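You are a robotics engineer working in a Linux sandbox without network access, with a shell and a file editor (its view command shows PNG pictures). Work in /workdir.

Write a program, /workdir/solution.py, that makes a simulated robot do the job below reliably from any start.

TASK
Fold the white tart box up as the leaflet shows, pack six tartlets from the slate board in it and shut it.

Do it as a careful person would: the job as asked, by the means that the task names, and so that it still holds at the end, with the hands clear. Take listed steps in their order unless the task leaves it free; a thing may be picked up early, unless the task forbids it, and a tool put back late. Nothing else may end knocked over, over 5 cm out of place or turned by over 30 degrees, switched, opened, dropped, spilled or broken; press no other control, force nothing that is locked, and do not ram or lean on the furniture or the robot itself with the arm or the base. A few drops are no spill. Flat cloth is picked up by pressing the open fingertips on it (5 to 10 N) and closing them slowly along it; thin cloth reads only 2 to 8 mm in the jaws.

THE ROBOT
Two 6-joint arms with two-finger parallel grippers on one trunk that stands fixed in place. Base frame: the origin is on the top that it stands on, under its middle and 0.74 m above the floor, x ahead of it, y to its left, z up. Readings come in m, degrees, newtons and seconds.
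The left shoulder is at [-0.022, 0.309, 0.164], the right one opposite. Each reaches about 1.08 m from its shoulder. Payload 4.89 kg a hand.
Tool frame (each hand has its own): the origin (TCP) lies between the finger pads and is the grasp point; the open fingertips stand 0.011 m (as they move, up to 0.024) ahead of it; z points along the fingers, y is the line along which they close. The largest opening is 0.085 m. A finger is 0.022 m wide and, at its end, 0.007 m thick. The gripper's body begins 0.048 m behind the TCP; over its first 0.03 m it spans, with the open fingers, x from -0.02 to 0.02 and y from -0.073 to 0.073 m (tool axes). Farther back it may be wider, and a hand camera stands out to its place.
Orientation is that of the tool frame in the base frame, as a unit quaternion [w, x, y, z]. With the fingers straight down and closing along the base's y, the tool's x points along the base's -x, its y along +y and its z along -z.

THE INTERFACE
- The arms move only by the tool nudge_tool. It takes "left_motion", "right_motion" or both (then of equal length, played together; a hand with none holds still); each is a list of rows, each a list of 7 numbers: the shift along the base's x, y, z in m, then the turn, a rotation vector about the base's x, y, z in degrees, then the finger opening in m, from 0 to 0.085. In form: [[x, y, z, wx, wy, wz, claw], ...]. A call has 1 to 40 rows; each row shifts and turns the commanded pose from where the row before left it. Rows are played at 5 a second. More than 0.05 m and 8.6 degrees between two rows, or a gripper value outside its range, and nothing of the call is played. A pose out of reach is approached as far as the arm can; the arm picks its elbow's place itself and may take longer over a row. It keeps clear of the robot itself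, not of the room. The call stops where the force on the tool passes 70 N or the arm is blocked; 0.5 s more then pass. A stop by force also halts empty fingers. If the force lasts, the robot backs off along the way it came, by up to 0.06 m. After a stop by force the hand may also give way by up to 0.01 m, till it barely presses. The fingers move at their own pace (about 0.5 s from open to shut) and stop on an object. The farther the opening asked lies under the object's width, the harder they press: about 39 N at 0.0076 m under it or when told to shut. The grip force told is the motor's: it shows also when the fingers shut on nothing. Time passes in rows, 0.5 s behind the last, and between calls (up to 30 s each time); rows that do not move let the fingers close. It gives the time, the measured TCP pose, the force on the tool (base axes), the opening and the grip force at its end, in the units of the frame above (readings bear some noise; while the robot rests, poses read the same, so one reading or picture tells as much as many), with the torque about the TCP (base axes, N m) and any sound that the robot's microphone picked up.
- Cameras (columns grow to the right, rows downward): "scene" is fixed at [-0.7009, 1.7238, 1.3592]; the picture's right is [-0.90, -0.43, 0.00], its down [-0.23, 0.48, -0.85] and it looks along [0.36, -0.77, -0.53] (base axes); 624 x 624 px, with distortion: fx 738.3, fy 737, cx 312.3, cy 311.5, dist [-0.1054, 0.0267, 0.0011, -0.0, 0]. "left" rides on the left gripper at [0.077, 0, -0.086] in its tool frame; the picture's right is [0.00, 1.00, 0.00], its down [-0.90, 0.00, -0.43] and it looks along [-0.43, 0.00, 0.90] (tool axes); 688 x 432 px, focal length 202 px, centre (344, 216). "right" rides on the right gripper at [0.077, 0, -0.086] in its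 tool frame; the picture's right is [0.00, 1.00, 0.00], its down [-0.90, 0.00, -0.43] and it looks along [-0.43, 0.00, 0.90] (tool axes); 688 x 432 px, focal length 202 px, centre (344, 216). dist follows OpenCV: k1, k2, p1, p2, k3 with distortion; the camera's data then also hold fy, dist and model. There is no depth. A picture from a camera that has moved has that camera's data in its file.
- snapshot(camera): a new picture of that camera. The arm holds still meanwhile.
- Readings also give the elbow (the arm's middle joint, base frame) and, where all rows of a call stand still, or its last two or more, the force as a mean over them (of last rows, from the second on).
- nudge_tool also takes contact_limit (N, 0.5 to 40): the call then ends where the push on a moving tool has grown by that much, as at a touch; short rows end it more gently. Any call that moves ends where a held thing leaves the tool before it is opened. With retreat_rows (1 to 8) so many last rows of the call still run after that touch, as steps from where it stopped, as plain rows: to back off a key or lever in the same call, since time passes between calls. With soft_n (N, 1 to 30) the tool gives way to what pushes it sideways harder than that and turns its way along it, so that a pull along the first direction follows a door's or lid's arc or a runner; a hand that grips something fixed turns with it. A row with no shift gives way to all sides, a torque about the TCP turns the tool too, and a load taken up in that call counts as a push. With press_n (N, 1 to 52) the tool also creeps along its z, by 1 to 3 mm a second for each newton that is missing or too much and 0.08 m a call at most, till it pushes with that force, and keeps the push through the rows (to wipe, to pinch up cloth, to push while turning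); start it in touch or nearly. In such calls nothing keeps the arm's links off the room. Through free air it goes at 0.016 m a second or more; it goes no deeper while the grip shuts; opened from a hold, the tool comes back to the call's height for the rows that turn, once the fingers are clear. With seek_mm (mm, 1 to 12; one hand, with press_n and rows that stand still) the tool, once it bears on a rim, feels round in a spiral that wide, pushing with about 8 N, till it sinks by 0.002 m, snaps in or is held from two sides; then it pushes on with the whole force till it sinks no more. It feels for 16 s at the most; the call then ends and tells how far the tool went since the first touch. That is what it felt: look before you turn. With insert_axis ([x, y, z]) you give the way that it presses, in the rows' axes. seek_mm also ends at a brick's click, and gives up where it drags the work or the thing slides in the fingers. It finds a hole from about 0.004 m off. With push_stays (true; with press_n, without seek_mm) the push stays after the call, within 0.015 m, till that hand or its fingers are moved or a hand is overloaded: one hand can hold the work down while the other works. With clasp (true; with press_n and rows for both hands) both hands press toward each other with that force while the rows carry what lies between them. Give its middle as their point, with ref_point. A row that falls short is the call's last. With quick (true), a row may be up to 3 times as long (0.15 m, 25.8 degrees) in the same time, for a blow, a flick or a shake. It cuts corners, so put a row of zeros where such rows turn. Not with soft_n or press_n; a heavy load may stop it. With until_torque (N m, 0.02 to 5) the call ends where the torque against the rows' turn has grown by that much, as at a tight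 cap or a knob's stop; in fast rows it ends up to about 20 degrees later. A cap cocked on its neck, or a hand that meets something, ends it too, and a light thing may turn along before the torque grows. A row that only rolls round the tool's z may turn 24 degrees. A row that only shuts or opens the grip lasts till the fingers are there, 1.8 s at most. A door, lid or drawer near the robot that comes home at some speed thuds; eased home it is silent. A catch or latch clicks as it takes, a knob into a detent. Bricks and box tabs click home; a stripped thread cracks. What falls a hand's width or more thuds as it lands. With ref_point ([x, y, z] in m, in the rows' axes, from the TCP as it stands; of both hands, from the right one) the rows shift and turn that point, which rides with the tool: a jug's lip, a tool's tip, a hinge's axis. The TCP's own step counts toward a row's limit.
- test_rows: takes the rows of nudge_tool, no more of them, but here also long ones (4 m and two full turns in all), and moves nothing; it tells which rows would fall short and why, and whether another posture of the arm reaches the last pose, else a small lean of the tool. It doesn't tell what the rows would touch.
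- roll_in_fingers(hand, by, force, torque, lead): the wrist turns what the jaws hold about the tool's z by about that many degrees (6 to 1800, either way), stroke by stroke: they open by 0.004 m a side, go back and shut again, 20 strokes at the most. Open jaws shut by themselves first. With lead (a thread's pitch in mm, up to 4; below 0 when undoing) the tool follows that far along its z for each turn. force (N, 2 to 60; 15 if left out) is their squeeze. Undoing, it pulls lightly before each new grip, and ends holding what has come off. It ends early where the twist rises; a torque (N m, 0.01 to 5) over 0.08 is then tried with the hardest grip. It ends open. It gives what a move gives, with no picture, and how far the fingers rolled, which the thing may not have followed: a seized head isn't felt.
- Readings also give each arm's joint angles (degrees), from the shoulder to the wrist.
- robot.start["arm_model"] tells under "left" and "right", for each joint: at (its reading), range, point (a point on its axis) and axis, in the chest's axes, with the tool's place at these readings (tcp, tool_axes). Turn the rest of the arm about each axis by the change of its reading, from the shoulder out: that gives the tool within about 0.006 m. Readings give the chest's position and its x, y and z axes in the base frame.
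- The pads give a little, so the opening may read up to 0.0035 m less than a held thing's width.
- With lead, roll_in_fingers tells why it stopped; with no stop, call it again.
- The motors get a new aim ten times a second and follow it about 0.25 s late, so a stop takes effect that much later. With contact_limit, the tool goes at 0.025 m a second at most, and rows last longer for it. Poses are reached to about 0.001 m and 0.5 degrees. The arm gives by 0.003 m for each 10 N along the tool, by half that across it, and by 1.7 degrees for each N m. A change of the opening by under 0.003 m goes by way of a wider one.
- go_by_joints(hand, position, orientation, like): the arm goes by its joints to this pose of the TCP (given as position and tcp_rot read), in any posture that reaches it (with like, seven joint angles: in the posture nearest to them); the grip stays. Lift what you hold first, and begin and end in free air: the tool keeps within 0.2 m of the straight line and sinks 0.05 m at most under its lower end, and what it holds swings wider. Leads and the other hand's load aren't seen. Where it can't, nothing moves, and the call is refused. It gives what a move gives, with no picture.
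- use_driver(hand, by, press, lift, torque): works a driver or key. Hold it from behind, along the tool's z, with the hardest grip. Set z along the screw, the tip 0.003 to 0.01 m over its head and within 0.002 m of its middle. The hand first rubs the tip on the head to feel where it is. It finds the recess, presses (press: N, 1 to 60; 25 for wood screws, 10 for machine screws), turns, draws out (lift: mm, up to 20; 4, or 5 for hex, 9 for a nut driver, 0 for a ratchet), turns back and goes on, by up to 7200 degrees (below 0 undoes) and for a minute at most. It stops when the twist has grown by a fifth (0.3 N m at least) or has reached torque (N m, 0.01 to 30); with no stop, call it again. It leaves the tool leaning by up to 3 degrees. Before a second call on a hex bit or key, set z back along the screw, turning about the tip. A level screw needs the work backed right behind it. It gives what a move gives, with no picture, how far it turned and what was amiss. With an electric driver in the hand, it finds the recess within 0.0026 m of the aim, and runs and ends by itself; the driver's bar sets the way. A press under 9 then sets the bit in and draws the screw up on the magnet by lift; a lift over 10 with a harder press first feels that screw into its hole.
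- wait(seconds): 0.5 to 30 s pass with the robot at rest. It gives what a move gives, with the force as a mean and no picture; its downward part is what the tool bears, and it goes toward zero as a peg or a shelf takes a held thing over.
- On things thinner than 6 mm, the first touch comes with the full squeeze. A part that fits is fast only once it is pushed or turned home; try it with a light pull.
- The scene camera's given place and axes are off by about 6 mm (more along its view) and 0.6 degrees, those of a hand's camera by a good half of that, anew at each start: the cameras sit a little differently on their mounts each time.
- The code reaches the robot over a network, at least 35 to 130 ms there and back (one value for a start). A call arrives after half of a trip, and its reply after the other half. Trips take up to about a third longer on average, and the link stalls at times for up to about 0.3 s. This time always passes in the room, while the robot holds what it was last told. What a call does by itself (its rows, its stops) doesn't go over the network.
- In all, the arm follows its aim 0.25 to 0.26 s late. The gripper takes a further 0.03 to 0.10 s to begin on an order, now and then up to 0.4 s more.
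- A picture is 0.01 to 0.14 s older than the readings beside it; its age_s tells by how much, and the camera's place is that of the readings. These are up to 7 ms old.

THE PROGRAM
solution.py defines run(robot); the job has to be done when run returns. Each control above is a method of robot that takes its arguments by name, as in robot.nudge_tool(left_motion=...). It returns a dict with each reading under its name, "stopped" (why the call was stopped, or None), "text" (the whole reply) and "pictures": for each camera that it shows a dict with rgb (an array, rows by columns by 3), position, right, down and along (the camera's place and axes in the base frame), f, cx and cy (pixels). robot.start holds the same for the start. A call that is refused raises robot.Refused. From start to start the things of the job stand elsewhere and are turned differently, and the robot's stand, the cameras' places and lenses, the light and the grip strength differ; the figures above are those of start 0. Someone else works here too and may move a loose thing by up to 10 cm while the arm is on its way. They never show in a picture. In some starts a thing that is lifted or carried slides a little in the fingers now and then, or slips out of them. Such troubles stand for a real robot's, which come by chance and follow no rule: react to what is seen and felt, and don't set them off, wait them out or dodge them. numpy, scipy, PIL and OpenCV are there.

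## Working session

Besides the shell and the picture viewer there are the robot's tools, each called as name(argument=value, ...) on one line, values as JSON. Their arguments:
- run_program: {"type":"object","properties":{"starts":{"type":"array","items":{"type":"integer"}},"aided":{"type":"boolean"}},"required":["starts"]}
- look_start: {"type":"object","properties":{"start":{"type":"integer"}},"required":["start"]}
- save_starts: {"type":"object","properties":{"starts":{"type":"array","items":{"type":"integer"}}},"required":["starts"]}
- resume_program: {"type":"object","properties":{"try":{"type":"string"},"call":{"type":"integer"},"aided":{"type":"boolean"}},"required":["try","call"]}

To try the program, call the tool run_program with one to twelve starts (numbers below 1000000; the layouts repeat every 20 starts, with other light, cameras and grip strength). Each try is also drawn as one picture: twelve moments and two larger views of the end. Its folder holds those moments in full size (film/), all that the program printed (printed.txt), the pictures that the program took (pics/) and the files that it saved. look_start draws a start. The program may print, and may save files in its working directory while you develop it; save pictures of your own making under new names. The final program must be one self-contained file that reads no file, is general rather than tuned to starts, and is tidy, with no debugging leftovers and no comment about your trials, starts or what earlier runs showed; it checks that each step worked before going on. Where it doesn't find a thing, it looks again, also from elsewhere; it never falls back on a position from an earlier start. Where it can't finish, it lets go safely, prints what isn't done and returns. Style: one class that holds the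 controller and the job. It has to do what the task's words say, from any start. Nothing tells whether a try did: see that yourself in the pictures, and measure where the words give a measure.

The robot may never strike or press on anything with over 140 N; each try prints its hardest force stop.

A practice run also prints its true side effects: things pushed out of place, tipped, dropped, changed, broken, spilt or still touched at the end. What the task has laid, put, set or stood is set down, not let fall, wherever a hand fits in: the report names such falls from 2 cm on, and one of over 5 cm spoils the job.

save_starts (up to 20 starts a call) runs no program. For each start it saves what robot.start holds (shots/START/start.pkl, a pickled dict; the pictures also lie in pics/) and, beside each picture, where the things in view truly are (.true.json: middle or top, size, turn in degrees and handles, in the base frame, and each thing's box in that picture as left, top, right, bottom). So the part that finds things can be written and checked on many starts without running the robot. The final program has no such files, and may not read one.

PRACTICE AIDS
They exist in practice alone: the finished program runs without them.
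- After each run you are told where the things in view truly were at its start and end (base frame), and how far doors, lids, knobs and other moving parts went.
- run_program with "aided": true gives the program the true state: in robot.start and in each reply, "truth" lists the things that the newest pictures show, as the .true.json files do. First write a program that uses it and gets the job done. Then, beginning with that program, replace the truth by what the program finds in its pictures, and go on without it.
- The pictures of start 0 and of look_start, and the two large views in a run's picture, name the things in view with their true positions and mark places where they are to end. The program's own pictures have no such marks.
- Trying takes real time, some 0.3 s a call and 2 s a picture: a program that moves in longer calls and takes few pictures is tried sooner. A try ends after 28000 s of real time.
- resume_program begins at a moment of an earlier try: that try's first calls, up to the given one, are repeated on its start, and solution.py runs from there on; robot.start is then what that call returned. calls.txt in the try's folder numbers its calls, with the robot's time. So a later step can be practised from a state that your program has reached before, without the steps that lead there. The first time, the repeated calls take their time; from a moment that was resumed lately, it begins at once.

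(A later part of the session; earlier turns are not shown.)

run_program(starts=[5,9,7,1,3,11,19,14], aided=true)

```text
start 5: the program ran to its end; ended at 146 s after 87 calls; force stops 0; side effects: tart box is still touched; picture: runs/055_start5/film.png
truly, at the start (base frame, m): white tart box middle [0.198, -0.152, 0.002], turned -148.0 degrees; tartlet middle [0.135, 0.16, 0.021], turned 17.0 degrees; white tart box inside top [0.199, -0.153, 0.003], turned -148.0 degrees; tartlet middle [0.244, 0.183, 0.021], turned 64.0 degrees; tartlet middle [0.115, 0.27, 0.021], turned -124.0 degrees; tartlet middle [0.179, 0.227, 0.021], turned -30.0 degrees; tartlet middle [0.2, 0.117, 0.021], turned 111.0 degrees; white tart box left front ear middle [0.25, 0.008, 0.002], turned to -0.0 degrees (shut 90.0, open 0.0); white tart box left side middle [0.307, -0.083, 0.002], turned to 0.0 degrees (shut 90.0, open 0.0); white tart box left back ear middle [0.363, -0.17, 0.002], turned to 0.0 degrees (shut 90.0, open 0.0); slate board middle [0.157, 0.194, 0.006], turned -124.0 degrees; white tart box front wall middle [0.142, -0.064, 0.002], turned to -0.0 degrees (shut 90.0, open 0.0); white tart box wall top middle [0.128, -0.042, 0.002], turned to -0.0 degrees (shut 90.0, open 0.0); white tart box inner wall middle [0.115, -0.02, 0.002], turned to 0.0 degrees (shut 90.0, open 0.0); white tart box left lid wing middle [0.409, -0.262, 0.002], turned to 0.0 degrees (shut 90.0, open 0.0); white tart box back wall middle [0.254, -0.24, 0.002], turned to -0.0 degrees (shut 90.0, open 0.0)
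truly, at the end (base frame, m): white tart box middle [0.116, -0.198, 0.002], turned -144.0 degrees; tartlet middle [0.135, 0.16, 0.021], turned 17.0 degrees; white tart box inside top [0.117, -0.2, 0.003], turned -144.0 degrees; tartlet middle [0.07, 0.204, 0.021], turned -77.0 degrees; tartlet middle [0.244, 0.183, 0.021], turned 64.0 degrees; tartlet middle [0.115, 0.27, 0.021], turned -124.0 degrees; tartlet middle [0.179, 0.227, 0.021], turned -30.0 degrees; tartlet middle [0.2, 0.117, 0.021], turned 111.0 degrees; white tart box front wall middle [0.055, -0.113, 0.002], turned to 0.1 degrees (shut 90.0, open 0.0); white tart box left side middle [0.212, -0.129, 0.021], turned to 58.0 degrees (shut 90.0, open 0.0); white tart box wall top middle [0.04, -0.092, 0.002], turned to -0.0 degrees (shut 90.0, open 0.0); white tart box left front ear middle [0.15, -0.042, 0.021], turned to 0.0 degrees (shut 90.0, open 0.0); white tart box inner wall middle [0.025, -0.072, 0.002], turned to -0.0 degrees (shut 90.0, open 0.0); white tart box left back ear middle [0.272, -0.213, 0.021], turned to 0.1 degrees (shut 90.0, open 0.0); white tart box back wall middle [0.177, -0.283, 0.002], turned to 0.1 degrees (shut 90.0, open 0.0); white tart box right side middle [0.011, -0.273, 0.002], turned to 0.2 degrees (shut 90.0, open 0.0)
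truly, parts that move: white tart box left front ear turns from 90 (shut) to 0 (open) degrees: -0 at the start, -0 to -0 on the way, 0 at the end; white tart box left side turns from 90 (shut) to 0 (open) degrees: 0 at the start, 0 to 104.9 on the way, 58 at the end; white tart box left back ear turns from 90 (shut) to 0 (open) degrees: 0 at the start, 0 to 0.1 on the way, 0.1 at the end; white tart box front wall turns from 90 (shut) to 0 (open) degrees: -0 at the start, -0 to 0.1 on the way, 0.1 at the end; white tart box wall top turns from 90 (shut) to 0 (open) degrees: -0 at the start, -0 to -0 on the way, -0 at the end; white tart box inner wall turns from 90 (shut) to 0 (open) degrees: 0 at the start, 0 to 0 on the way, -0 at the end; white tart box left lid wing turns from 90 (shut) to 0 (open) degrees: 0 at the start, 0 to 0.1 on the way, 0.1 at the end; white tart box back wall turns from 90 (shut) to 0 (open) degrees: -0 at the start, -0 to 0.1 on the way, 0.1 at the end
FAILED folding up the first side RuntimeError('right side 58.0') call 87 225 s real

start 9: the program ran to its end; ended at 475 s after 268 calls; force stops 0; side effects: tart box is still touched; picture: runs/055_start9/film.png
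truly, at the start (base frame, m): white tart box middle [0.058, -0.185, 0.002], turned 167.0 degrees; tartlet middle [0.137, 0.137, 0.021], turned -165.0 degrees; white tart box inside top [0.057, -0.187, 0.003], turned 167.0 degrees; tartlet middle [0.045, 0.2, 0.021], turned -24.0 degrees; tartlet middle [0.06, 0.121, 0.021], turned -71.0 degrees; tartlet middle [0.213, 0.152, 0.021], turned 101.0 degrees; tartlet middle [0.197, 0.23, 0.021], turned 148.0 degrees; tartlet middle [0.121, 0.215, 0.021], turned -118.0 degrees; white tart box left front ear middle [0.208, -0.111, 0.002], turned to -0.0 degrees (shut 90.0, open 0.0); slate board middle [0.129, 0.176, 0.006], turned 101.0 degrees
truly, at the end (base frame, m): white tart box middle [0.13, -0.208, 0.002], turned -178.0 degrees; tartlet middle [0.137, 0.137, 0.021], turned -165.0 degrees; white tart box inside top [0.13, -0.21, 0.003], turned -178.0 degrees; tartlet middle [0.045, 0.2, 0.021], turned -24.0 degrees; tartlet middle [0.06, 0.121, 0.021], turned -71.0 degrees; tartlet middle [0.213, 0.152, 0.021], turned 101.0 degrees; tartlet middle [0.197, 0.23, 0.021], turned 148.0 degrees; tartlet middle [0.121, 0.215, 0.021], turned -118.0 degrees; white tart box left back ear middle [0.223, -0.288, 0.031], turned to 80.6 degrees (shut 90.0, open 0.0); white tart box left side middle [0.244, -0.205, 0.023], turned to 70.8 degrees (shut 90.0, open 0.0); white tart box inner wall middle [0.127, -0.121, 0.07], turned to 15.2 degrees (shut 90.0, open 0.0); white tart box wall top middle [0.127, -0.11, 0.047], turned to 34.3 degrees (shut 90.0, open 0.0); white tart box back wall middle [0.133, -0.313, 0.002], turned to 0.4 degrees (shut 90.0, open 0.0); white tart box front wall middle [0.127, -0.118, 0.023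], turned to 67.4 degrees (shut 90.0, open 0.0); white tart box left front ear middle [0.215, -0.13, 0.032], turned to 94.7 degrees (shut 90.0, open 0.0); white tart box right front ear middle [0.04, -0.136, 0.032], turned to 94.9 degrees (shut 90.0, open 0.0)
truly, parts that move: white tart box left front ear turns from 90 (shut) to 0 (open) degrees: -0 at the start, -7.6 to 160.9 on the way, 94.7 at the end; white tart box left side turns from 90 (shut) to 0 (open) degrees: 0 at the start, 0 to 138.2 on the way, 70.8 at the end; white tart box left back ear turns from 90 (shut) to 0 (open) degrees: 0 at the start, -7.5 to 155.5 on the way, 80.6 at the end; white tart box front wall turns from 90 (shut) to 0 (open) degrees: -0 at the start, -0.2 to 116.4 on the way, 67.4 at the end; white tart box wall top turns from 90 (shut) to 0 (open) degrees: -0 at the start, -0 to 66.8 on the way, 34.3 at the end; white tart box inner wall turns from 90 (shut) to 0 (open) degrees: 0 at the start, 0 to 34.3 on the way, 15.2 at the end; white tart box back wall turns from 90 (shut) to 0 (open) degrees: -0 at the start, -0.8 to 0.4 on the way, 0.4 at the end; white tart box right front ear turns from 90 (shut) to 0 (open) degrees: -0 at the start, -4.6 to 160.5 on the way, 94.9 at the end
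FAILED rolling the front wall RuntimeError('front 67.4') call 268 896 s real

start 7: the program ran to its end; ended at 335 s after 206 calls; force stops 0; side effects: tart box front is still touched; picture: runs/055_start7/film.png
truly, at the start (base frame, m): white tart box middle [0.221, -0.149, 0.002], turned 168.0 degrees; tartlet middle [0.084, 0.201, 0.021], turned -36.0 degrees; white tart box inside top [0.221, -0.151, 0.003], turned 168.0 degrees; tartlet middle [0.162, 0.2, 0.021], turned -130.0 degrees; tartlet middle [0.083, 0.121, 0.021], turned -83.0 degrees; tartlet middle [0.239, 0.12, 0.021], turned 89.0 degrees; tartlet middle [0.24, 0.2, 0.021], turned 136.0 degrees; tartlet middle [0.161, 0.12, 0.021], turned -177.0 degrees; white tart box left front ear middle [0.369, -0.071, 0.002], turned to -0.0 degrees (shut 90.0, open 0.0); white tart box left side middle [0.347, -0.176, 0.002], turned to 0.0 degrees (shut 90.0, open 0.0); white tart box inner wall middle [0.253, 0.003, 0.002], turned to 0.0 degrees (shut 90.0, open 0.0); white tart box wall top middle [0.248, -0.022, 0.002], turned to -0.0 degrees (shut 90.0, open 0.0); white tart box front wall middle [0.243, -0.047, 0.002], turned to -0.0 degrees (shut 90.0, open 0.0); white tart box left back ear middle [0.326, -0.277, 0.002], turned to 0.0 degrees (shut 90.0, open 0.0)
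truly, at the end (base frame, m): white tart box middle [0.16, -0.201, 0.002], turned -162.0 degrees; tartlet middle [0.084, 0.201, 0.021], turned -36.0 degrees; white tart box inside top [0.161, -0.203, 0.003], turned -162.0 degrees; tartlet middle [0.162, 0.2, 0.021], turned -130.0 degrees; tartlet middle [0.239, 0.12, 0.021], turned 89.0 degrees; tartlet middle [0.24, 0.2, 0.021], turned 136.0 degrees; tartlet middle [0.161, 0.12, 0.021], turned -177.0 degrees; white tart box front wall middle [0.129, -0.102, 0.001], turned to 0.1 degrees (shut 90.0, open 0.0); white tart box wall top middle [0.121, -0.077, 0.002], turned to 0.5 degrees (shut 90.0, open 0.0); white tart box inner wall middle [0.113, -0.053, 0.002], turned to -0.0 degrees (shut 90.0, open 0.0); white tart box left front ear middle [0.236, -0.065, 0.023], turned to -1.1 degrees (shut 90.0, open 0.0); white tart box right front ear middle [0.021, -0.133, 0.023], turned to 1.2 degrees (shut 90.0, open 0.0); white tart box left side middle [0.268, -0.167, 0.024], turned to 73.7 degrees (shut 90.0, open 0.0); white tart box right side middle [0.052, -0.235, 0.023], turned to 72.3 degrees (shut 90.0, open 0.0); tart box leaflet middle [-0.178, -0.023, 0.133], turned 92.0 degrees; white tart box left back ear middle [0.269, -0.251, 0.031], turned to 84.0 degrees (shut 90.0, open 0.0)
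truly, parts that move: white tart box left front ear turns from 90 (shut) to 0 (open) degrees: -0 at the start, -6 to -0 on the way, -1.1 at the end; white tart box left side turns from 90 (shut) to 0 (open) degrees: 0 at the start, 0 to 137.4 on the way, 73.7 at the end; white tart box inner wall turns from 90 (shut) to 0 (open) degrees: 0 at the start, 0 to 0 on the way, -0 at the end; white tart box wall top turns from 90 (shut) to 0 (open) degrees: -0 at the start, -0 to 0.5 on the way, 0.5 at the end; white tart box front wall turns from 90 (shut) to 0 (open) degrees: -0 at the start, -0.1 to 2.3 on the way, 0.1 at the end; white tart box left back ear turns from 90 (shut) to 0 (open) degrees: 0 at the start, -6 to 156.4 on the way, 84 at the end; white tart box back wall turns from 90 (shut) to 0 (open) degrees: -0 at the start, -0.7 to 0.1 on the way, 0 at the end; white tart box left lid wing turns from 90 (shut) to 0 (open) degrees: 0 at the start, 0 to 0.1 on the way, 0.1 at the end
FAILED folding in the third ear RuntimeError('left front ear 1.2') call 206 595 s real

start 1: the program ran to its end; ended at 500 s after 309 calls; force stops 0; side effects: tart box is still touched; picture: runs/055_start1/film.png
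truly, at the start (base frame, m): white tart box middle [0.157, 0.199, 0.002], turned -21.0 degrees; tartlet middle [0.057, -0.235, 0.021], turned -104.0 degrees; white tart box inside top [0.157, 0.201, 0.003], turned -21.0 degrees; tartlet middle [0.129, -0.264, 0.021], turned 162.0 degrees; tartlet middle [0.087, -0.16, 0.021], turned -57.0 degrees; tartlet middle [0.159, -0.19, 0.021], turned -151.0 degrees; tart box leaflet middle [0.468, 0.132, 0.133], turned -105.0 degrees; white tart box right front ear middle [0.238, 0.053, 0.002], turned to -0.0 degrees (shut 90.0, open 0.0); white tart box right side middle [0.277, 0.153, 0.002], turned to 0.0 degrees (shut 90.0, open 0.0); white tart box right back ear middle [0.314, 0.25, 0.002], turned to 0.0 degrees (shut 90.0, open 0.0)
truly, at the end (base frame, m): white tart box middle [0.131, 0.208, 0.002], turned -2.0 degrees; tartlet middle [0.057, -0.235, 0.021], turned -104.0 degrees; white tart box inside top [0.131, 0.21, 0.003], turned -2.0 degrees; tartlet middle [0.129, -0.264, 0.021], turned 162.0 degrees; tartlet middle [0.087, -0.16, 0.021], turned -57.0 degrees; tartlet middle [0.231, -0.219, 0.021], turned 115.0 degrees; tartlet middle [0.159, -0.19, 0.021], turned -151.0 degrees; white tart box right back ear middle [0.226, 0.288, 0.032], turned to 80.0 degrees (shut 90.0, open 0.0); white tart box right side middle [0.246, 0.204, 0.022], turned to 66.4 degrees (shut 90.0, open 0.0); white tart box inner wall middle [0.128, 0.116, 0.068], turned to 47.0 degrees (shut 90.0, open 0.0); white tart box wall top middle [0.127, 0.106, 0.046], turned to 6.6 degrees (shut 90.0, open 0.0); white tart box back wall middle [0.134, 0.312, 0.002], turned to 0.3 degrees (shut 90.0, open 0.0); white tart box front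 wall middle [0.128, 0.117, 0.022], turned to 65.2 degrees (shut 90.0, open 0.0); white tart box right front ear middle [0.217, 0.127, 0.034], turned to 90.4 degrees (shut 90.0, open 0.0); white tart box left front ear middle [0.039, 0.133, 0.034], turned to 90.9 degrees (shut 90.0, open 0.0); white tart box right lid wing middle [0.256, 0.41, 0.002], turned to 0.1 degrees (shut 90.0, open 0.0)
truly, parts that move: white tart box right front ear turns from 90 (shut) to 0 (open) degrees: -0 at the start, -3.2 to 161.1 on the way, 90.4 at the end; white tart box right side turns from 90 (shut) to 0 (open) degrees: 0 at the start, 0 to 136 on the way, 66.4 at the end; white tart box right back ear turns from 90 (shut) to 0 (open) degrees: 0 at the start, -3.2 to 157.1 on the way, 80 at the end; white tart box back wall turns from 90 (shut) to 0 (open) degrees: -0 at the start, -0.9 to 0.3 on the way, 0.3 at the end; white tart box right lid wing turns from 90 (shut) to 0 (open) degrees: 0 at the start, 0 to 0.1 on the way, 0.1 at the end; white tart box front wall turns from 90 (shut) to 0 (open) degrees: -0 at the start, -0.3 to 112.8 on the way, 65.2 at the end; white tart box lid turns from 90 (shut) to 0 (open) degrees: 0 at the start, -0.3 to 0.1 on the way, -0.1 at the end; white tart box wall top turns from 90 (shut) to 0 (open) degrees: -0 at the start, -0 to 17.5 on the way, 6.6 at the end
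FAILED rolling the front wall RuntimeError('front 65.2') call 309 850 s real

start 3: the program ran to its end; ended at 177 s after 111 calls; force stops 1, the hardest at 70 N; side effects: tart box is still touched; picture: runs/055_start3/film.png
truly, at the start (base frame, m): white tart box middle [0.054, 0.173, 0.002], turned 10.0 degrees; tartlet middle [0.081, -0.132, 0.021], turned 16.0 degrees; white tart box inside top [0.054, 0.175, 0.003], turned 10.0 degrees; tartlet middle [0.157, -0.116, 0.021], turned 110.0 degrees; tartlet middle [0.174, -0.194, 0.021], turned 157.0 degrees; tartlet middle [0.098, -0.211, 0.021], turned 63.0 degrees; tartlet middle [0.022, -0.227, 0.021], turned -31.0 degrees; tartlet middle [0.005, -0.149, 0.021], turned -78.0 degrees; tart box leaflet middle [0.38, 0.124, 0.133], turned -96.0 degrees; white tart box right front ear middle [0.2, 0.089, 0.002], turned to -0.0 degrees (shut 90.0, open 0.0)
truly, at the end (base frame, m): white tart box middle [0.104, 0.194, 0.002], turned 0.0 degrees; tartlet middle [0.081, -0.132, 0.021], turned 16.0 degrees; white tart box inside top [0.104, 0.196, 0.003], turned 0.0 degrees; tartlet middle [0.174, -0.194, 0.021], turned 157.0 degrees; tartlet middle [0.005, -0.149, 0.021], turned -78.0 degrees; white tart box left side middle [-0.025, 0.193, 0.002], turned to 0.1 degrees (shut 90.0, open 0.0); white tart box front wall middle [0.105, 0.09, 0.002], turned to 0.1 degrees (shut 90.0, open 0.0); white tart box wall top middle [0.105, 0.064, 0.002], turned to -0.0 degrees (shut 90.0, open 0.0); white tart box right front ear middle [0.218, 0.088, 0.023], turned to -0.9 degrees (shut 90.0, open 0.0); white tart box left front ear middle [-0.024, 0.086, 0.002], turned to 0.2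 degrees (shut 90.0, open 0.0); white tart box inner wall middle [0.105, 0.038, 0.002], turned to -0.0 degrees (shut 90.0, open 0.0); white tart box right side middle [0.217, 0.195, 0.023], turned to 73.5 degrees (shut 90.0, open 0.0); white tart box left back ear middle [-0.025, 0.297, 0.002], turned to 0.2 degrees (shut 90.0, open 0.0); white tart box back wall middle [0.104, 0.298, 0.002], turned to -0.0 degrees (shut 90.0, open 0.0); white tart box right back ear middle [0.217, 0.298, 0.023], turned to -0.9 degrees (shut 90.0, open 0.0); white tart box left lid wing middle [-0.016, 0.399, 0.002], turned to 0.0 degrees (shut 90.0, open 0.0)
truly, parts that move: white tart box right front ear turns from 90 (shut) to 0 (open) degrees: -0 at the start, -6.1 to -0 on the way, -0.9 at the end; white tart box right side turns from 90 (shut) to 0 (open) degrees: 0 at the start, 0 to 137.4 on the way, 73.5 at the end; white tart box right back ear turns from 90 (shut) to 0 (open) degrees: 0 at the start, -6.1 to 0 on the way, -0.9 at the end; white tart box front wall turns from 90 (shut) to 0 (open) degrees: -0 at the start, -0 to 0.1 on the way, 0.1 at the end; white tart box right lid wing turns from 90 (shut) to 0 (open) degrees: 0 at the start, 0 to 0.1 on the way, 0.1 at the end; white tart box wall top turns from 90 (shut) to 0 (open) degrees: -0 at the start, -0 to -0 on the way, -0 at the end; white tart box inner wall turns from 90 (shut) to 0 (open) degrees: 0 at the start, 0 to 0 on the way, -0 at the end; white tart box back wall turns from 90 (shut) to 0 (open) degrees: -0 at the start, -0.2 to -0 on the way, -0 at the end
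FAILED folding up the second side RuntimeError('an arm was stopped on its way') call 111 306 s real

start 11: the program ran to its end; ended at 133 s after 85 calls; force stops 1, the hardest at 70 N; side effects: tart box is still touched; picture: runs/055_start11/film.png
truly, at the start (base frame, m): white tart box middle [0.188, 0.133, 0.002], turned 9.0 degrees; white tart box inside top [0.188, 0.135, 0.003], turned 9.0 degrees; tartlet middle [0.079, -0.169, 0.021], turned -139.0 degrees; tartlet middle [0.121, -0.235, 0.021], turned 127.0 degrees; tartlet middle [0.23, -0.257, 0.021], turned 80.0 degrees; tartlet middle [0.188, -0.192, 0.021], turned 174.0 degrees; tartlet middle [0.146, -0.126, 0.021], turned -92.0 degrees; tart box leaflet middle [0.506, 0.109, 0.133], turned -94.0 degrees; white tart box right front ear middle [0.332, 0.047, 0.002], turned to -0.0 degrees (shut 90.0, open 0.0); white tart box inner wall middle [0.212, -0.02, 0.002], turned to 0.0 degrees (shut 90.0, open 0.0); white tart box wall top middle [0.208, 0.005, 0.002], turned to -0.0 degrees (shut 90.0, open 0.0); white tart box right side middle [0.316, 0.153, 0.002], turned to 0.0 degrees (shut 90.0, open 0.0); white tart box front wall middle [0.204, 0.03, 0.002], turned to -0.0 degrees (shut 90.0, open 0.0); slate board middle [0.154, -0.213, 0.006], turned 33.0 degrees
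truly, at the end (base frame, m): white tart box middle [0.107, 0.195, 0.002], turned 5.0 degrees; tartlet middle [0.163, -0.3, 0.021], turned 33.0 degrees; white tart box inside top [0.107, 0.197, 0.003], turned 5.0 degrees; tartlet middle [0.079, -0.169, 0.021], turned -139.0 degrees; tartlet middle [0.121, -0.235, 0.021], turned 127.0 degrees; tartlet middle [0.23, -0.257, 0.021], turned 80.0 degrees; tartlet middle [0.188, -0.192, 0.021], turned 174.0 degrees; white tart box right side middle [0.236, 0.206, 0.002], turned to 0.2 degrees (shut 90.0, open 0.0); white tart box front wall middle [0.116, 0.091, 0.002], turned to 0.1 degrees (shut 90.0, open 0.0); white tart box wall top middle [0.118, 0.065, 0.002], turned to -0.0 degrees (shut 90.0, open 0.0); white tart box inner wall middle [0.12, 0.04, 0.002], turned to -0.0 degrees (shut 90.0, open 0.0); white tart box right back ear middle [0.227, 0.309, 0.002], turned to 0.1 degrees (shut 90.0, open 0.0); white tart box right front ear middle [0.245, 0.099, 0.002], turned to 0.0 degrees (shut 90.0, open 0.0); white tart box left front ear middle [-0.012, 0.078, 0.002], turned to 0.0 degrees (shut 90.0, open 0.0); white tart box left side middle [-0.021, 0.184, 0.002], turned to 0.2 degrees (shut 90.0, open 0.0); white tart box back wall middle [0.099, 0.299, 0.002], turned to -0.0 degrees (shut 90.0, open 0.0)
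truly, parts that move: white tart box right front ear turns from 90 (shut) to 0 (open) degrees: -0 at the start, -0 to -0 on the way, 0 at the end; white tart box inner wall turns from 90 (shut) to 0 (open) degrees: 0 at the start, 0 to 0 on the way, -0 at the end; white tart box wall top turns from 90 (shut) to 0 (open) degrees: -0 at the start, -0 to -0 on the way, -0 at the end; white tart box right side turns from 90 (shut) to 0 (open) degrees: 0 at the start, 0 to 0.2 on the way, 0.2 at the end; white tart box front wall turns from 90 (shut) to 0 (open) degrees: -0 at the start, -0 to 0.1 on the way, 0.1 at the end; white tart box right back ear turns from 90 (shut) to 0 (open) degrees: 0 at the start, 0 to 0.1 on the way, 0.1 at the end; white tart box back wall turns from 90 (shut) to 0 (open) degrees: -0 at the start, -0 to -0 on the way, -0 at the end; white tart box right lid wing turns from 90 (shut) to 0 (open) degrees: 0 at the start, 0 to 0.1 on the way, 0.1 at the end
FAILED folding up the first side RuntimeError('an arm was stopped on its way') call 85 213 s real

start 19: the program ran to its end; ended at 326 s after 203 calls; force stops 0; side effects: tart box front is still touched; picture: runs/055_start19/film.png
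truly, at the start (base frame, m): white tart box middle [0.153, 0.152, 0.002], turned -4.0 degrees; tartlet middle [0.188, -0.186, 0.021], turned 144.0 degrees; white tart box inside top [0.153, 0.154, 0.003], turned -4.0 degrees; tartlet middle [0.189, -0.106, 0.021], turned 97.0 degrees; tartlet middle [0.11, -0.185, 0.021], turned 50.0 degrees; tartlet middle [0.032, -0.183, 0.021], turned -44.0 degrees; tartlet middle [0.112, -0.105, 0.021], turned 3.0 degrees; tartlet middle [0.034, -0.103, 0.021], turned -91.0 degrees; tart box leaflet middle [0.415, 0.105, 0.133], turned -92.0 degrees; white tart box right front ear middle [0.275, 0.038, 0.002], turned to -0.0 degrees (shut 90.0, open 0.0)
truly, at the end (base frame, m): white tart box middle [0.142, 0.194, 0.002], turned -9.0 degrees; tartlet middle [0.188, -0.186, 0.021], turned 144.0 degrees; white tart box inside top [0.142, 0.196, 0.004], turned -9.0 degrees; tartlet middle [0.189, -0.106, 0.021], turned 97.0 degrees; tartlet middle [0.034, -0.103, 0.021], turned -91.0 degrees; white tart box front wall middle [0.126, 0.091, 0.001], turned to 0.3 degrees (shut 90.0, open 0.0); white tart box wall top middle [0.121, 0.066, 0.002], turned to 0.6 degrees (shut 90.0, open 0.0); white tart box inner wall middle [0.117, 0.041, 0.002], turned to -0.0 degrees (shut 90.0, open 0.0); white tart box right front ear middle [0.237, 0.071, 0.023], turned to -0.8 degrees (shut 90.0, open 0.0); white tart box left front ear middle [0.01, 0.107, 0.021], turned to 1.3 degrees (shut 90.0, open 0.0); white tart box left side middle [0.026, 0.213, 0.022], turned to 61.2 degrees (shut 90.0, open 0.0); white tart box right side middle [0.254, 0.176, 0.024], turned to 73.4 degrees (shut 90.0, open 0.0); white tart box left back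 ear middle [0.061, 0.29, 0.034], turned to 82.4 degrees (shut 90.0, open 0.0); white tart box right back ear middle [0.242, 0.26, 0.031], turned to 84.5 degrees (shut 90.0, open 0.0); white tart box back wall middle [0.159, 0.297, 0.003], turned to -0.5 degrees (shut 90.0, open 0.0); slate board middle [0.111, -0.145, 0.006], turned -91.0 degrees
truly, parts that move: white tart box right front ear turns from 90 (shut) to 0 (open) degrees: -0 at the start, -5 to -0 on the way, -0.8 at the end; white tart box right side turns from 90 (shut) to 0 (open) degrees: 0 at the start, 0 to 136.9 on the way, 73.4 at the end; white tart box right back ear turns from 90 (shut) to 0 (open) degrees: 0 at the start, -4.9 to 158.2 on the way, 84.5 at the end; white tart box back wall turns from 90 (shut) to 0 (open) degrees: -0 at the start, -0.7 to 0.1 on the way, -0.5 at the end; white tart box right lid wing turns from 90 (shut) to 0 (open) degrees: 0 at the start, 0 to 0.1 on the way, 0.1 at the end; white tart box front wall turns from 90 (shut) to 0 (open) degrees: -0 at the start, -0.1 to 2.1 on the way, 0.3 at the end; white tart box wall top turns from 90 (shut) to 0 (open) degrees: -0 at the start, -0 to 0.6 on the way, 0.6 at the end; white tart box inner wall turns from 90 (shut) to 0 (open) degrees: 0 at the start, 0 to 0 on the way, -0 at the end
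FAILED folding in the third ear RuntimeError('left front ear 1.3') call 203 561 s real

start 14: the program ran to its end; ended at 471 s after 283 calls; force stops 0; side effects: tart box is still touched; picture: runs/055_start14/film.png
truly, at the start (base frame, m): white tart box middle [0.064, 0.187, 0.002], turned 5.0 degrees; tartlet middle [0.253, -0.142, 0.021], turned -142.0 degrees; white tart box inside top [0.064, 0.188, 0.003], turned 5.0 degrees; tartlet middle [0.31, -0.238, 0.021], turned 77.0 degrees; tartlet middle [0.329, -0.16, 0.021], turned 124.0 degrees; tartlet middle [0.158, -0.202, 0.021], turned -95.0 degrees; tartlet middle [0.177, -0.124, 0.021], turned -48.0 degrees; tartlet middle [0.234, -0.22, 0.021], turned 171.0 degrees; tart box leaflet middle [0.397, 0.228, 0.133], turned -92.0 degrees; slate board middle [0.243, -0.181, 0.006], turned 77.0 degrees
truly, at the end (base frame, m): white tart box middle [0.132, 0.209, 0.002], turned -2.0 degrees; tartlet middle [0.253, -0.142, 0.021], turned -142.0 degrees; white tart box inside top [0.132, 0.21, 0.003], turned -2.0 degrees; tartlet middle [0.31, -0.238, 0.021], turned 77.0 degrees; tartlet middle [0.158, -0.202, 0.021], turned -95.0 degrees; tartlet middle [0.177, -0.124, 0.021], turned -48.0 degrees; tartlet middle [0.234, -0.22, 0.021], turned 171.0 degrees; white tart box right back ear middle [0.23, 0.287, 0.033], turned to 82.5 degrees (shut 90.0, open 0.0); white tart box right side middle [0.249, 0.204, 0.021], turned to 60.4 degrees (shut 90.0, open 0.0); white tart box inner wall middle [0.128, 0.117, 0.071], turned to 18.0 degrees (shut 90.0, open 0.0); white tart box wall top middle [0.128, 0.111, 0.047], turned to 20.5 degrees (shut 90.0, open 0.0); white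 tart box back wall middle [0.136, 0.313, 0.002], turned to 0.4 degrees (shut 90.0, open 0.0); white tart box front wall middle [0.128, 0.119, 0.023], turned to 68.5 degrees (shut 90.0, open 0.0); white tart box right front ear middle [0.222, 0.128, 0.035], turned to 90.7 degrees (shut 90.0, open 0.0); white tart box left front ear middle [0.036, 0.135, 0.035], turned to 92.1 degrees (shut 90.0, open 0.0); white tart box right lid wing middle [0.258, 0.41, 0.002], turned to 0.1 degrees (shut 90.0, open 0.0)
truly, parts that move: white tart box front wall turns from 90 (shut) to 0 (open) degrees: -0 at the start, -0.2 to 117.3 on the way, 68.5 at the end; white tart box right lid wing turns from 90 (shut) to 0 (open) degrees: 0 at the start, 0 to 0.1 on the way, 0.1 at the end; white tart box wall top turns from 90 (shut) to 0 (open) degrees: -0 at the start, -0 to 41.1 on the way, 20.5 at the end; white tart box back wall turns from 90 (shut) to 0 (open) degrees: -0 at the start, -0.6 to 0.4 on the way, 0.4 at the end; white tart box inner wall turns from 90 (shut) to 0 (open) degrees: 0 at the start, 0 to 39.1 on the way, 18 at the end; white tart box right side turns from 90 (shut) to 0 (open) degrees: 0 at the start, 0 to 138.6 on the way, 60.4 at the end; white tart box right front ear turns from 90 (shut) to 0 (open) degrees: -0 at the start, -8.6 to 164.9 on the way, 90.7 at the end; white tart box right back ear turns from 90 (shut) to 0 (open) degrees: 0 at the start, -8.6 to 158.1 on the way, 82.5 at the end
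FAILED rolling the front wall RuntimeError('front 68.5') call 283 852 s real
```

```bash
cd /workdir; ls; wc -l src/*.py dev/*.py; cat src/0_head.py src/1_arms.py
```

```text
dev
pics
runs
shots
solution.py
src
start0
   131 src/0_head.py
   131 src/1_arms.py
   223 src/3_walls.py
   242 src/4_lid.py
    46 src/5_job.py
    58 dev/an.py
     5 dev/build.py
    55 dev/card.py
   199 dev/core.py
    49 dev/dry.py
    58 dev/dry2.py
    59 dev/dv.py
    13 dev/geo.py
    82 dev/harness.py
   133 dev/lib.py
    73 dev/model.py
   219 dev/ops.py
    36 dev/space.py
    28 dev/survey053.py
  1840 total
"""Folds the white tart box as the leaflet shows, packs six tartlets into it and shuts it.

Lengths are in mm, angles in degrees. The work frame is the base frame, mirrored if need be so that the
blank lies at positive y; the near hand is the one on that side. The box frame has u to the box's right
and v toward its lid. A hand pose is [x, y, z, lean toward x, lean toward y, roll, opening].
"""
import re

import cv2
import numpy as np
from scipy.spatial.transform import Rotation

NEAR, FAR = "near", "far"
HANDS = (NEAR, FAR)
UP = np.array([0.0, 0.0, 1.0])
DOWNWARD = np.diag([-1.0, 1.0, -1.0])
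NEAR_FOOT, FAR_FOOT = np.array([60.0, 420.0]), np.array([60.0, -420.0])
NEAR_PARK = np.array([320.0, 300, 330, 0, 0, -90, 0])
ELBOW_ROOM = 272
HALF_CARD = 1.5


def band(half_width, start, end):
    return [(-half_width, start), (half_width, start), (half_width, end), (-half_width, end)]


def blank_panels():
    """Each panel's parent, a point of its hinge, its direction from the hinge and its outline, lying flat."""
    panels = {
        "base": (None, (0, -83), (0, 1), band(106.5, -81.5, 81.5)),
        "front": ("base", (0, -81.5), (0, -1), band(106.5, -126.7, -81.5)),
        "top": ("front", (0, -126.7), (0, -1), band(106.5, -133.4, -126.7)),
        "inner": ("top", (0, -133.4), (0, -1), band(103, -175, -133.4)),
        "back": ("base", (0, 81.5), (0, 1), band(106.5, 81.5, 126.7)),
        "lid": ("back", (0, 126.7), (0, 1), band(103, 126.7, 280)),
        "flap": ("lid", (0, 280), (0, 1), [(-97, 280), (97, 280), (87, 316), (-87, 316)]),
    }
    for side, name in ((1, "right"), (-1, "left")):
        for part, parent, hinge, out, outline in (
                ("side", "base", (106.5, 0), (1, 0), [(106.5, -78.2), (151.7, -78.2), (151.7, 78.2), (106.5, 78.2)]),
                ("front ear", name + " side", (0, -78.2), (0, -1),
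                 [(109, -78.2), (109, -135.5), (141, -135.5), (150.5, -120.5), (150.5, -78.2)]),
                ("back ear", name + " side", (0, 78.2), (0, 1),
                 [(109, 78.2), (150.5, 78.2), (150.5, 113.8), (141, 128.8), (109, 128.8)]),
                ("wing", "lid", (103, 0), (1, 0),
                 [(103, 133), (120, 140), (133, 155), (138.5, 173), (138.5, 259), (103, 272)])):
            flip = np.array([side, 1])
            panels[f"{name} {part}"] = (parent, hinge * flip, out * flip, (outline * flip)[::side])
    return panels


PANELS = blank_panels()
# Lean of the hand along an ear's swing, by side and end of the box.
EAR_LEANS = {
    (-1, 1): ((-12, -22), (-20, -14), (-24, -4), (-22, -5), (-12, -15)),
    (1, 1): ((6, -20), (14, -10), (14, -2), (10, -8), (8, -12)),
    (-1, -1): ((-6, 0), (-8, -2), (-6, -4), (-6, -4), (-6, -2)),
    (1, -1): ((10, -12), (10, -12), (8, -12), (5, -12), (5, -12)),
}
# Each tartlet's place in the box, with the roll and the tilt of the hand that sets it there.
PLACES = (((-60, 30), 150, -8), ((-60, -26), 45, 4), ((0, 30), 45, 0),
          ((60, 30), 30, -8), ((0, -26), 45, 0), ((60, -26), 45, 0))


def turn(axis, degrees):
    return cv2.Rodrigues(np.asarray(axis, float) * np.radians(degrees))[0]


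def cs(degrees):
    return np.cos(np.radians(degrees)), np.sin(np.radians(degrees))


def spin(xy, degrees):
    c, s = cs(degrees)
    return np.array([c * xy[0] - s * xy[1], s * xy[0] + c * xy[1]])


def named(side, part):
    return ("right " if side > 0 else "left ") + part


def panel_frames(folds):
    """Rotation and shift that take each panel from the flat blank to its place in the box frame."""
    frames = {}
    for name, (parent, hinge, out, _) in PANELS.items():
        axes = turn((out[1], -out[0], 0), folds.get(name, 0))
        pivot = np.array([*hinge, HALF_CARD if parent else 0])
        above, shift = frames[parent] if parent else (np.eye(3), 0)
        frames[name] = above @ axes, above @ (pivot - axes @ pivot) + shift
    return frames


def attitude(pose):
    """Tool axes of a hand pose."""
    return turn((-pose[4], pose[3], 0), 1) @ turn(UP, pose[5]) @ DOWNWARD


def lean_and_roll(axes, about):
    """Lean and roll of tool axes; of the rolls that fit, the one nearest to about."""
    tilt = np.degrees(np.arccos(np.clip(-axes[2, 2], -1, 1)))
    lean = -axes[:2, 2] * tilt / max(np.hypot(*axes[:2, 2]), 1e-9)
    across = attitude([0, 0, 0, *lean, 0]).T @ axes[:, 1]
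    return lean, about + (np.degrees(np.arctan2(across[0], across[1])) - about + 180) % 360 - 180


def tip_offset(opening, finger):
    """Tool-frame place of one fingertip (finger 1 or -1), or of the middle between the two (finger 0)."""
    depth = np.interp(opening, [0, 20, 40, 60, 85], [24, 24.2, 22.5, 19, 11])
    return np.array([0.0, finger * opening / 2, depth])


def hand_pose(tip, lean=(0, 0), roll=0, opening=0, finger=0):
    pose = np.array([0, 0, 0, lean[0], lean[1], roll, opening], float)
    pose[:3] = np.asarray(tip, float) - attitude(pose) @ tip_offset(opening, finger)
    return pose


def raised(pose, height):
    return pose + np.array([0, 0, height, 0, 0, 0, 0])


class TartBoxJob:
    def __init__(self, robot):
        self.robot = robot
        self.reply = robot.start
        self.heard = ""
        self.box = np.zeros(3)
        self.folds = dict.fromkeys(PANELS, 0.0)
        self.mounts = {"left": np.zeros(6), "right": np.zeros(6)}
        self.face(False)

    # ----- The arms -----

    def face(self, mirrored):
        """Sets up the work frame."""
        self.mirrored = mirrored
        self.mirror = np.array([1.0, -1.0 if mirrored else 1.0, 1.0])
        self.arm = {NEAR: "right", FAR: "left"} if mirrored else {NEAR: "left", FAR: "right"}
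        self.aim = {hand: self.measured(hand) for hand in HANDS}

    def reading(self, hand, name):
        return self.reply[self.arm[hand] + "_" + name]

    def opening(self, hand):
        return float(np.clip(1000 * self.reading(hand, "grip_width"), 0, 85))

    def measured(self, hand):
        w, x, y, z = self.reading(hand, "tcp_rot")
        axes = Rotation.from_quat([x, y, z, w]).as_matrix() * np.outer(self.mirror, self.mirror)
        joints = self.reading(hand, "joint angles")
        lean, roll = lean_and_roll(axes, (joints[6] - joints[0]) * (1 if hand == NEAR else -1))
        return np.array([*(1000 * self.mirror * self.reading(hand, "position")), *lean, roll, self.opening(hand)])

    def force(self, hand):
        """Force on a hand in the box's axes."""
        force = self.mirror * self.reply.get(self.arm[hand] + "_mean force", self.reading(hand, "ft_force"))
        return np.array([*spin(force, -self.box[2]), force[2]])

    def at(self, tip, lean=(0, 0), roll=0, opening=0, finger=0):
        """Hand pose for a fingertip place, lean and roll that are given in the box frame."""
        yaw = self.box[2]
        return hand_pose([*(self.box[:2] + spin(tip, yaw)), tip[2]], spin(lean, yaw), roll + yaw, opening, finger)

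    def rows(self, poses):
        rows = []
        for a, b in zip(poses, poses[1:]):
            twist = Rotation.from_matrix(attitude(b) @ attitude(a).T).as_rotvec(degrees=True)
            row = [*((b - a)[:3] * self.mirror / 1000), *(twist * self.mirror * self.mirror[1]), np.clip(b[6], 0, 85) / 1000]
            rows.append([float(value) for value in row])
        return rows

    def send(self, poses, options):
        motions = {self.arm[hand] + "_motion": self.rows(part) for hand, part in poses.items()}
        self.reply = self.robot.nudge_tool(**motions, **options)
        self.heard += " ".join(re.findall(r"heard: (.*)", self.reply["text"])) + " "

    def play(self, paths, step=40, turn_step=8, rest=0, carrying=False, **options):
        """Moves one hand or both through their poses. Tells whether no touch or lost load ended it early."""
        poses = {hand: [self.aim[hand]] for hand in paths}
        for goals in zip(*paths.values()):
            changes = [goal - poses[hand][-1] for hand, goal in zip(paths, goals)]
            count = max(max(np.linalg.norm(c[:3]) / step, (np.hypot(*c[3:5]) + abs(c[5])) / turn_step) for c in changes)
            for hand, goal in zip(paths, goals):
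                poses[hand] += list(np.linspace(poses[hand][-1], goal, int(np.ceil(max(count, 1))) + 1)[1:])
        poses = {hand: part + part[-1:] * rest for hand, part in poses.items()}
        length = len(poses[next(iter(poses))])
        for start in range(0, length - 1, 40):
            self.send({hand: part[start:start + 41] for hand, part in poses.items()}, options)
            stop = self.reply["stopped"]
            for hand, part in poses.items():
                self.aim[hand] = part[:start + 41][-1].copy()
                if stop or "press_n" in options:
                    self.aim[hand][:6] = self.measured(hand)[:6]
            if not stop:
                continue
            if "left the tool" in stop and not carrying:
                done = min(start + int(re.search(r"row (\d+)", stop).group(1)) + 1, length - 1)
                return self.play({hand: part[done:] for hand, part in poses.items()}, step * 1.5, min(turn_step * 1.5, 8), **options)
            if "left the tool" in stop or "contact_limit" in options:
                return False
            raise RuntimeError("an arm was stopped on its way")
        return True

    def move(self, hand, *path, **options):
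        return self.play({hand: path}, **options)

    def shifted(self, hand, dx=0, dy=0, dz=0):
        return self.aim[hand] + [dx, dy, dz, 0, 0, 0, 0]

    def grip(self, hand, opening, rest=2):
        self.move(hand, np.append(self.aim[hand][:6], opening), rest=rest)

    def miss(self, hand):
        return np.linalg.norm((self.measured(hand) - self.aim[hand])[:3])

    def settle(self, hand):
        """Brings a hand that is in free air exactly to its aim."""
        goal = self.aim[hand]
        for _ in range(3):
            if self.miss(hand) > 1.5:
                self.move(hand, rest=3)
            if self.miss(hand) <= 1.5:
                return
            self.aim[hand] = np.append(self.measured(hand)[:6], goal[6])
            self.move(hand, goal, step=10, rest=1)
        self.check(self.miss(hand) <= 3, "a hand does not reach its place")

    def lift(self, hand, height=60):
        self.move(hand, self.shifted(hand, dz=height), step=15)
        self.settle(hand)

    @staticmethod
    def way_round(start, goal):
        """Poses that keep the near hand at a distance from its own shoulder."""
        ends = [pose[:2] - NEAR_FOOT for pose in (start, goal)]
        bearings = [np.arctan2(x, -y) for x, y in ends]
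        radii = [max(np.linalg.norm(end), ELBOW_ROOM) for end in ends]
        count = int(abs(bearings[1] - bearings[0]) / 0.2)
        poses = []
        for share in np.linspace(0, 1, count + 2)[1:-1] if count > 1 else []:
            pose = start + share * (goal - start)
            bearing, radius = np.interp(share, [0, 1], bearings), np.interp(share, [0, 1], radii)
            pose[:2] = NEAR_FOOT + radius * np.array([np.sin(bearing), -np.cos(bearing)])
            pose[3:5] = start[3:5] * max(0, 1 - 3 * share) + goal[3:5] * max(0, 3 * share - 2)
            poses.append(pose)
        return poses

    def travel(self, hand, goal, height=150):
        """Up, across and down to a pose in free air."""
        start, over = self.aim[hand].copy(), goal.copy()
        start[2], over[2] = max(start[2], height), max(over[2], height)
        self.move(hand, start, *(self.way_round(start, over) if hand == NEAR else []), over, rest=1)
        self.settle(hand)
        if over[2] > goal[2]:
            self.move(hand, goal, step=25, rest=1)
            self.settle(hand)

    @staticmethod
    def check(holds, complaint):
        if not holds:
            raise RuntimeError(complaint)
```

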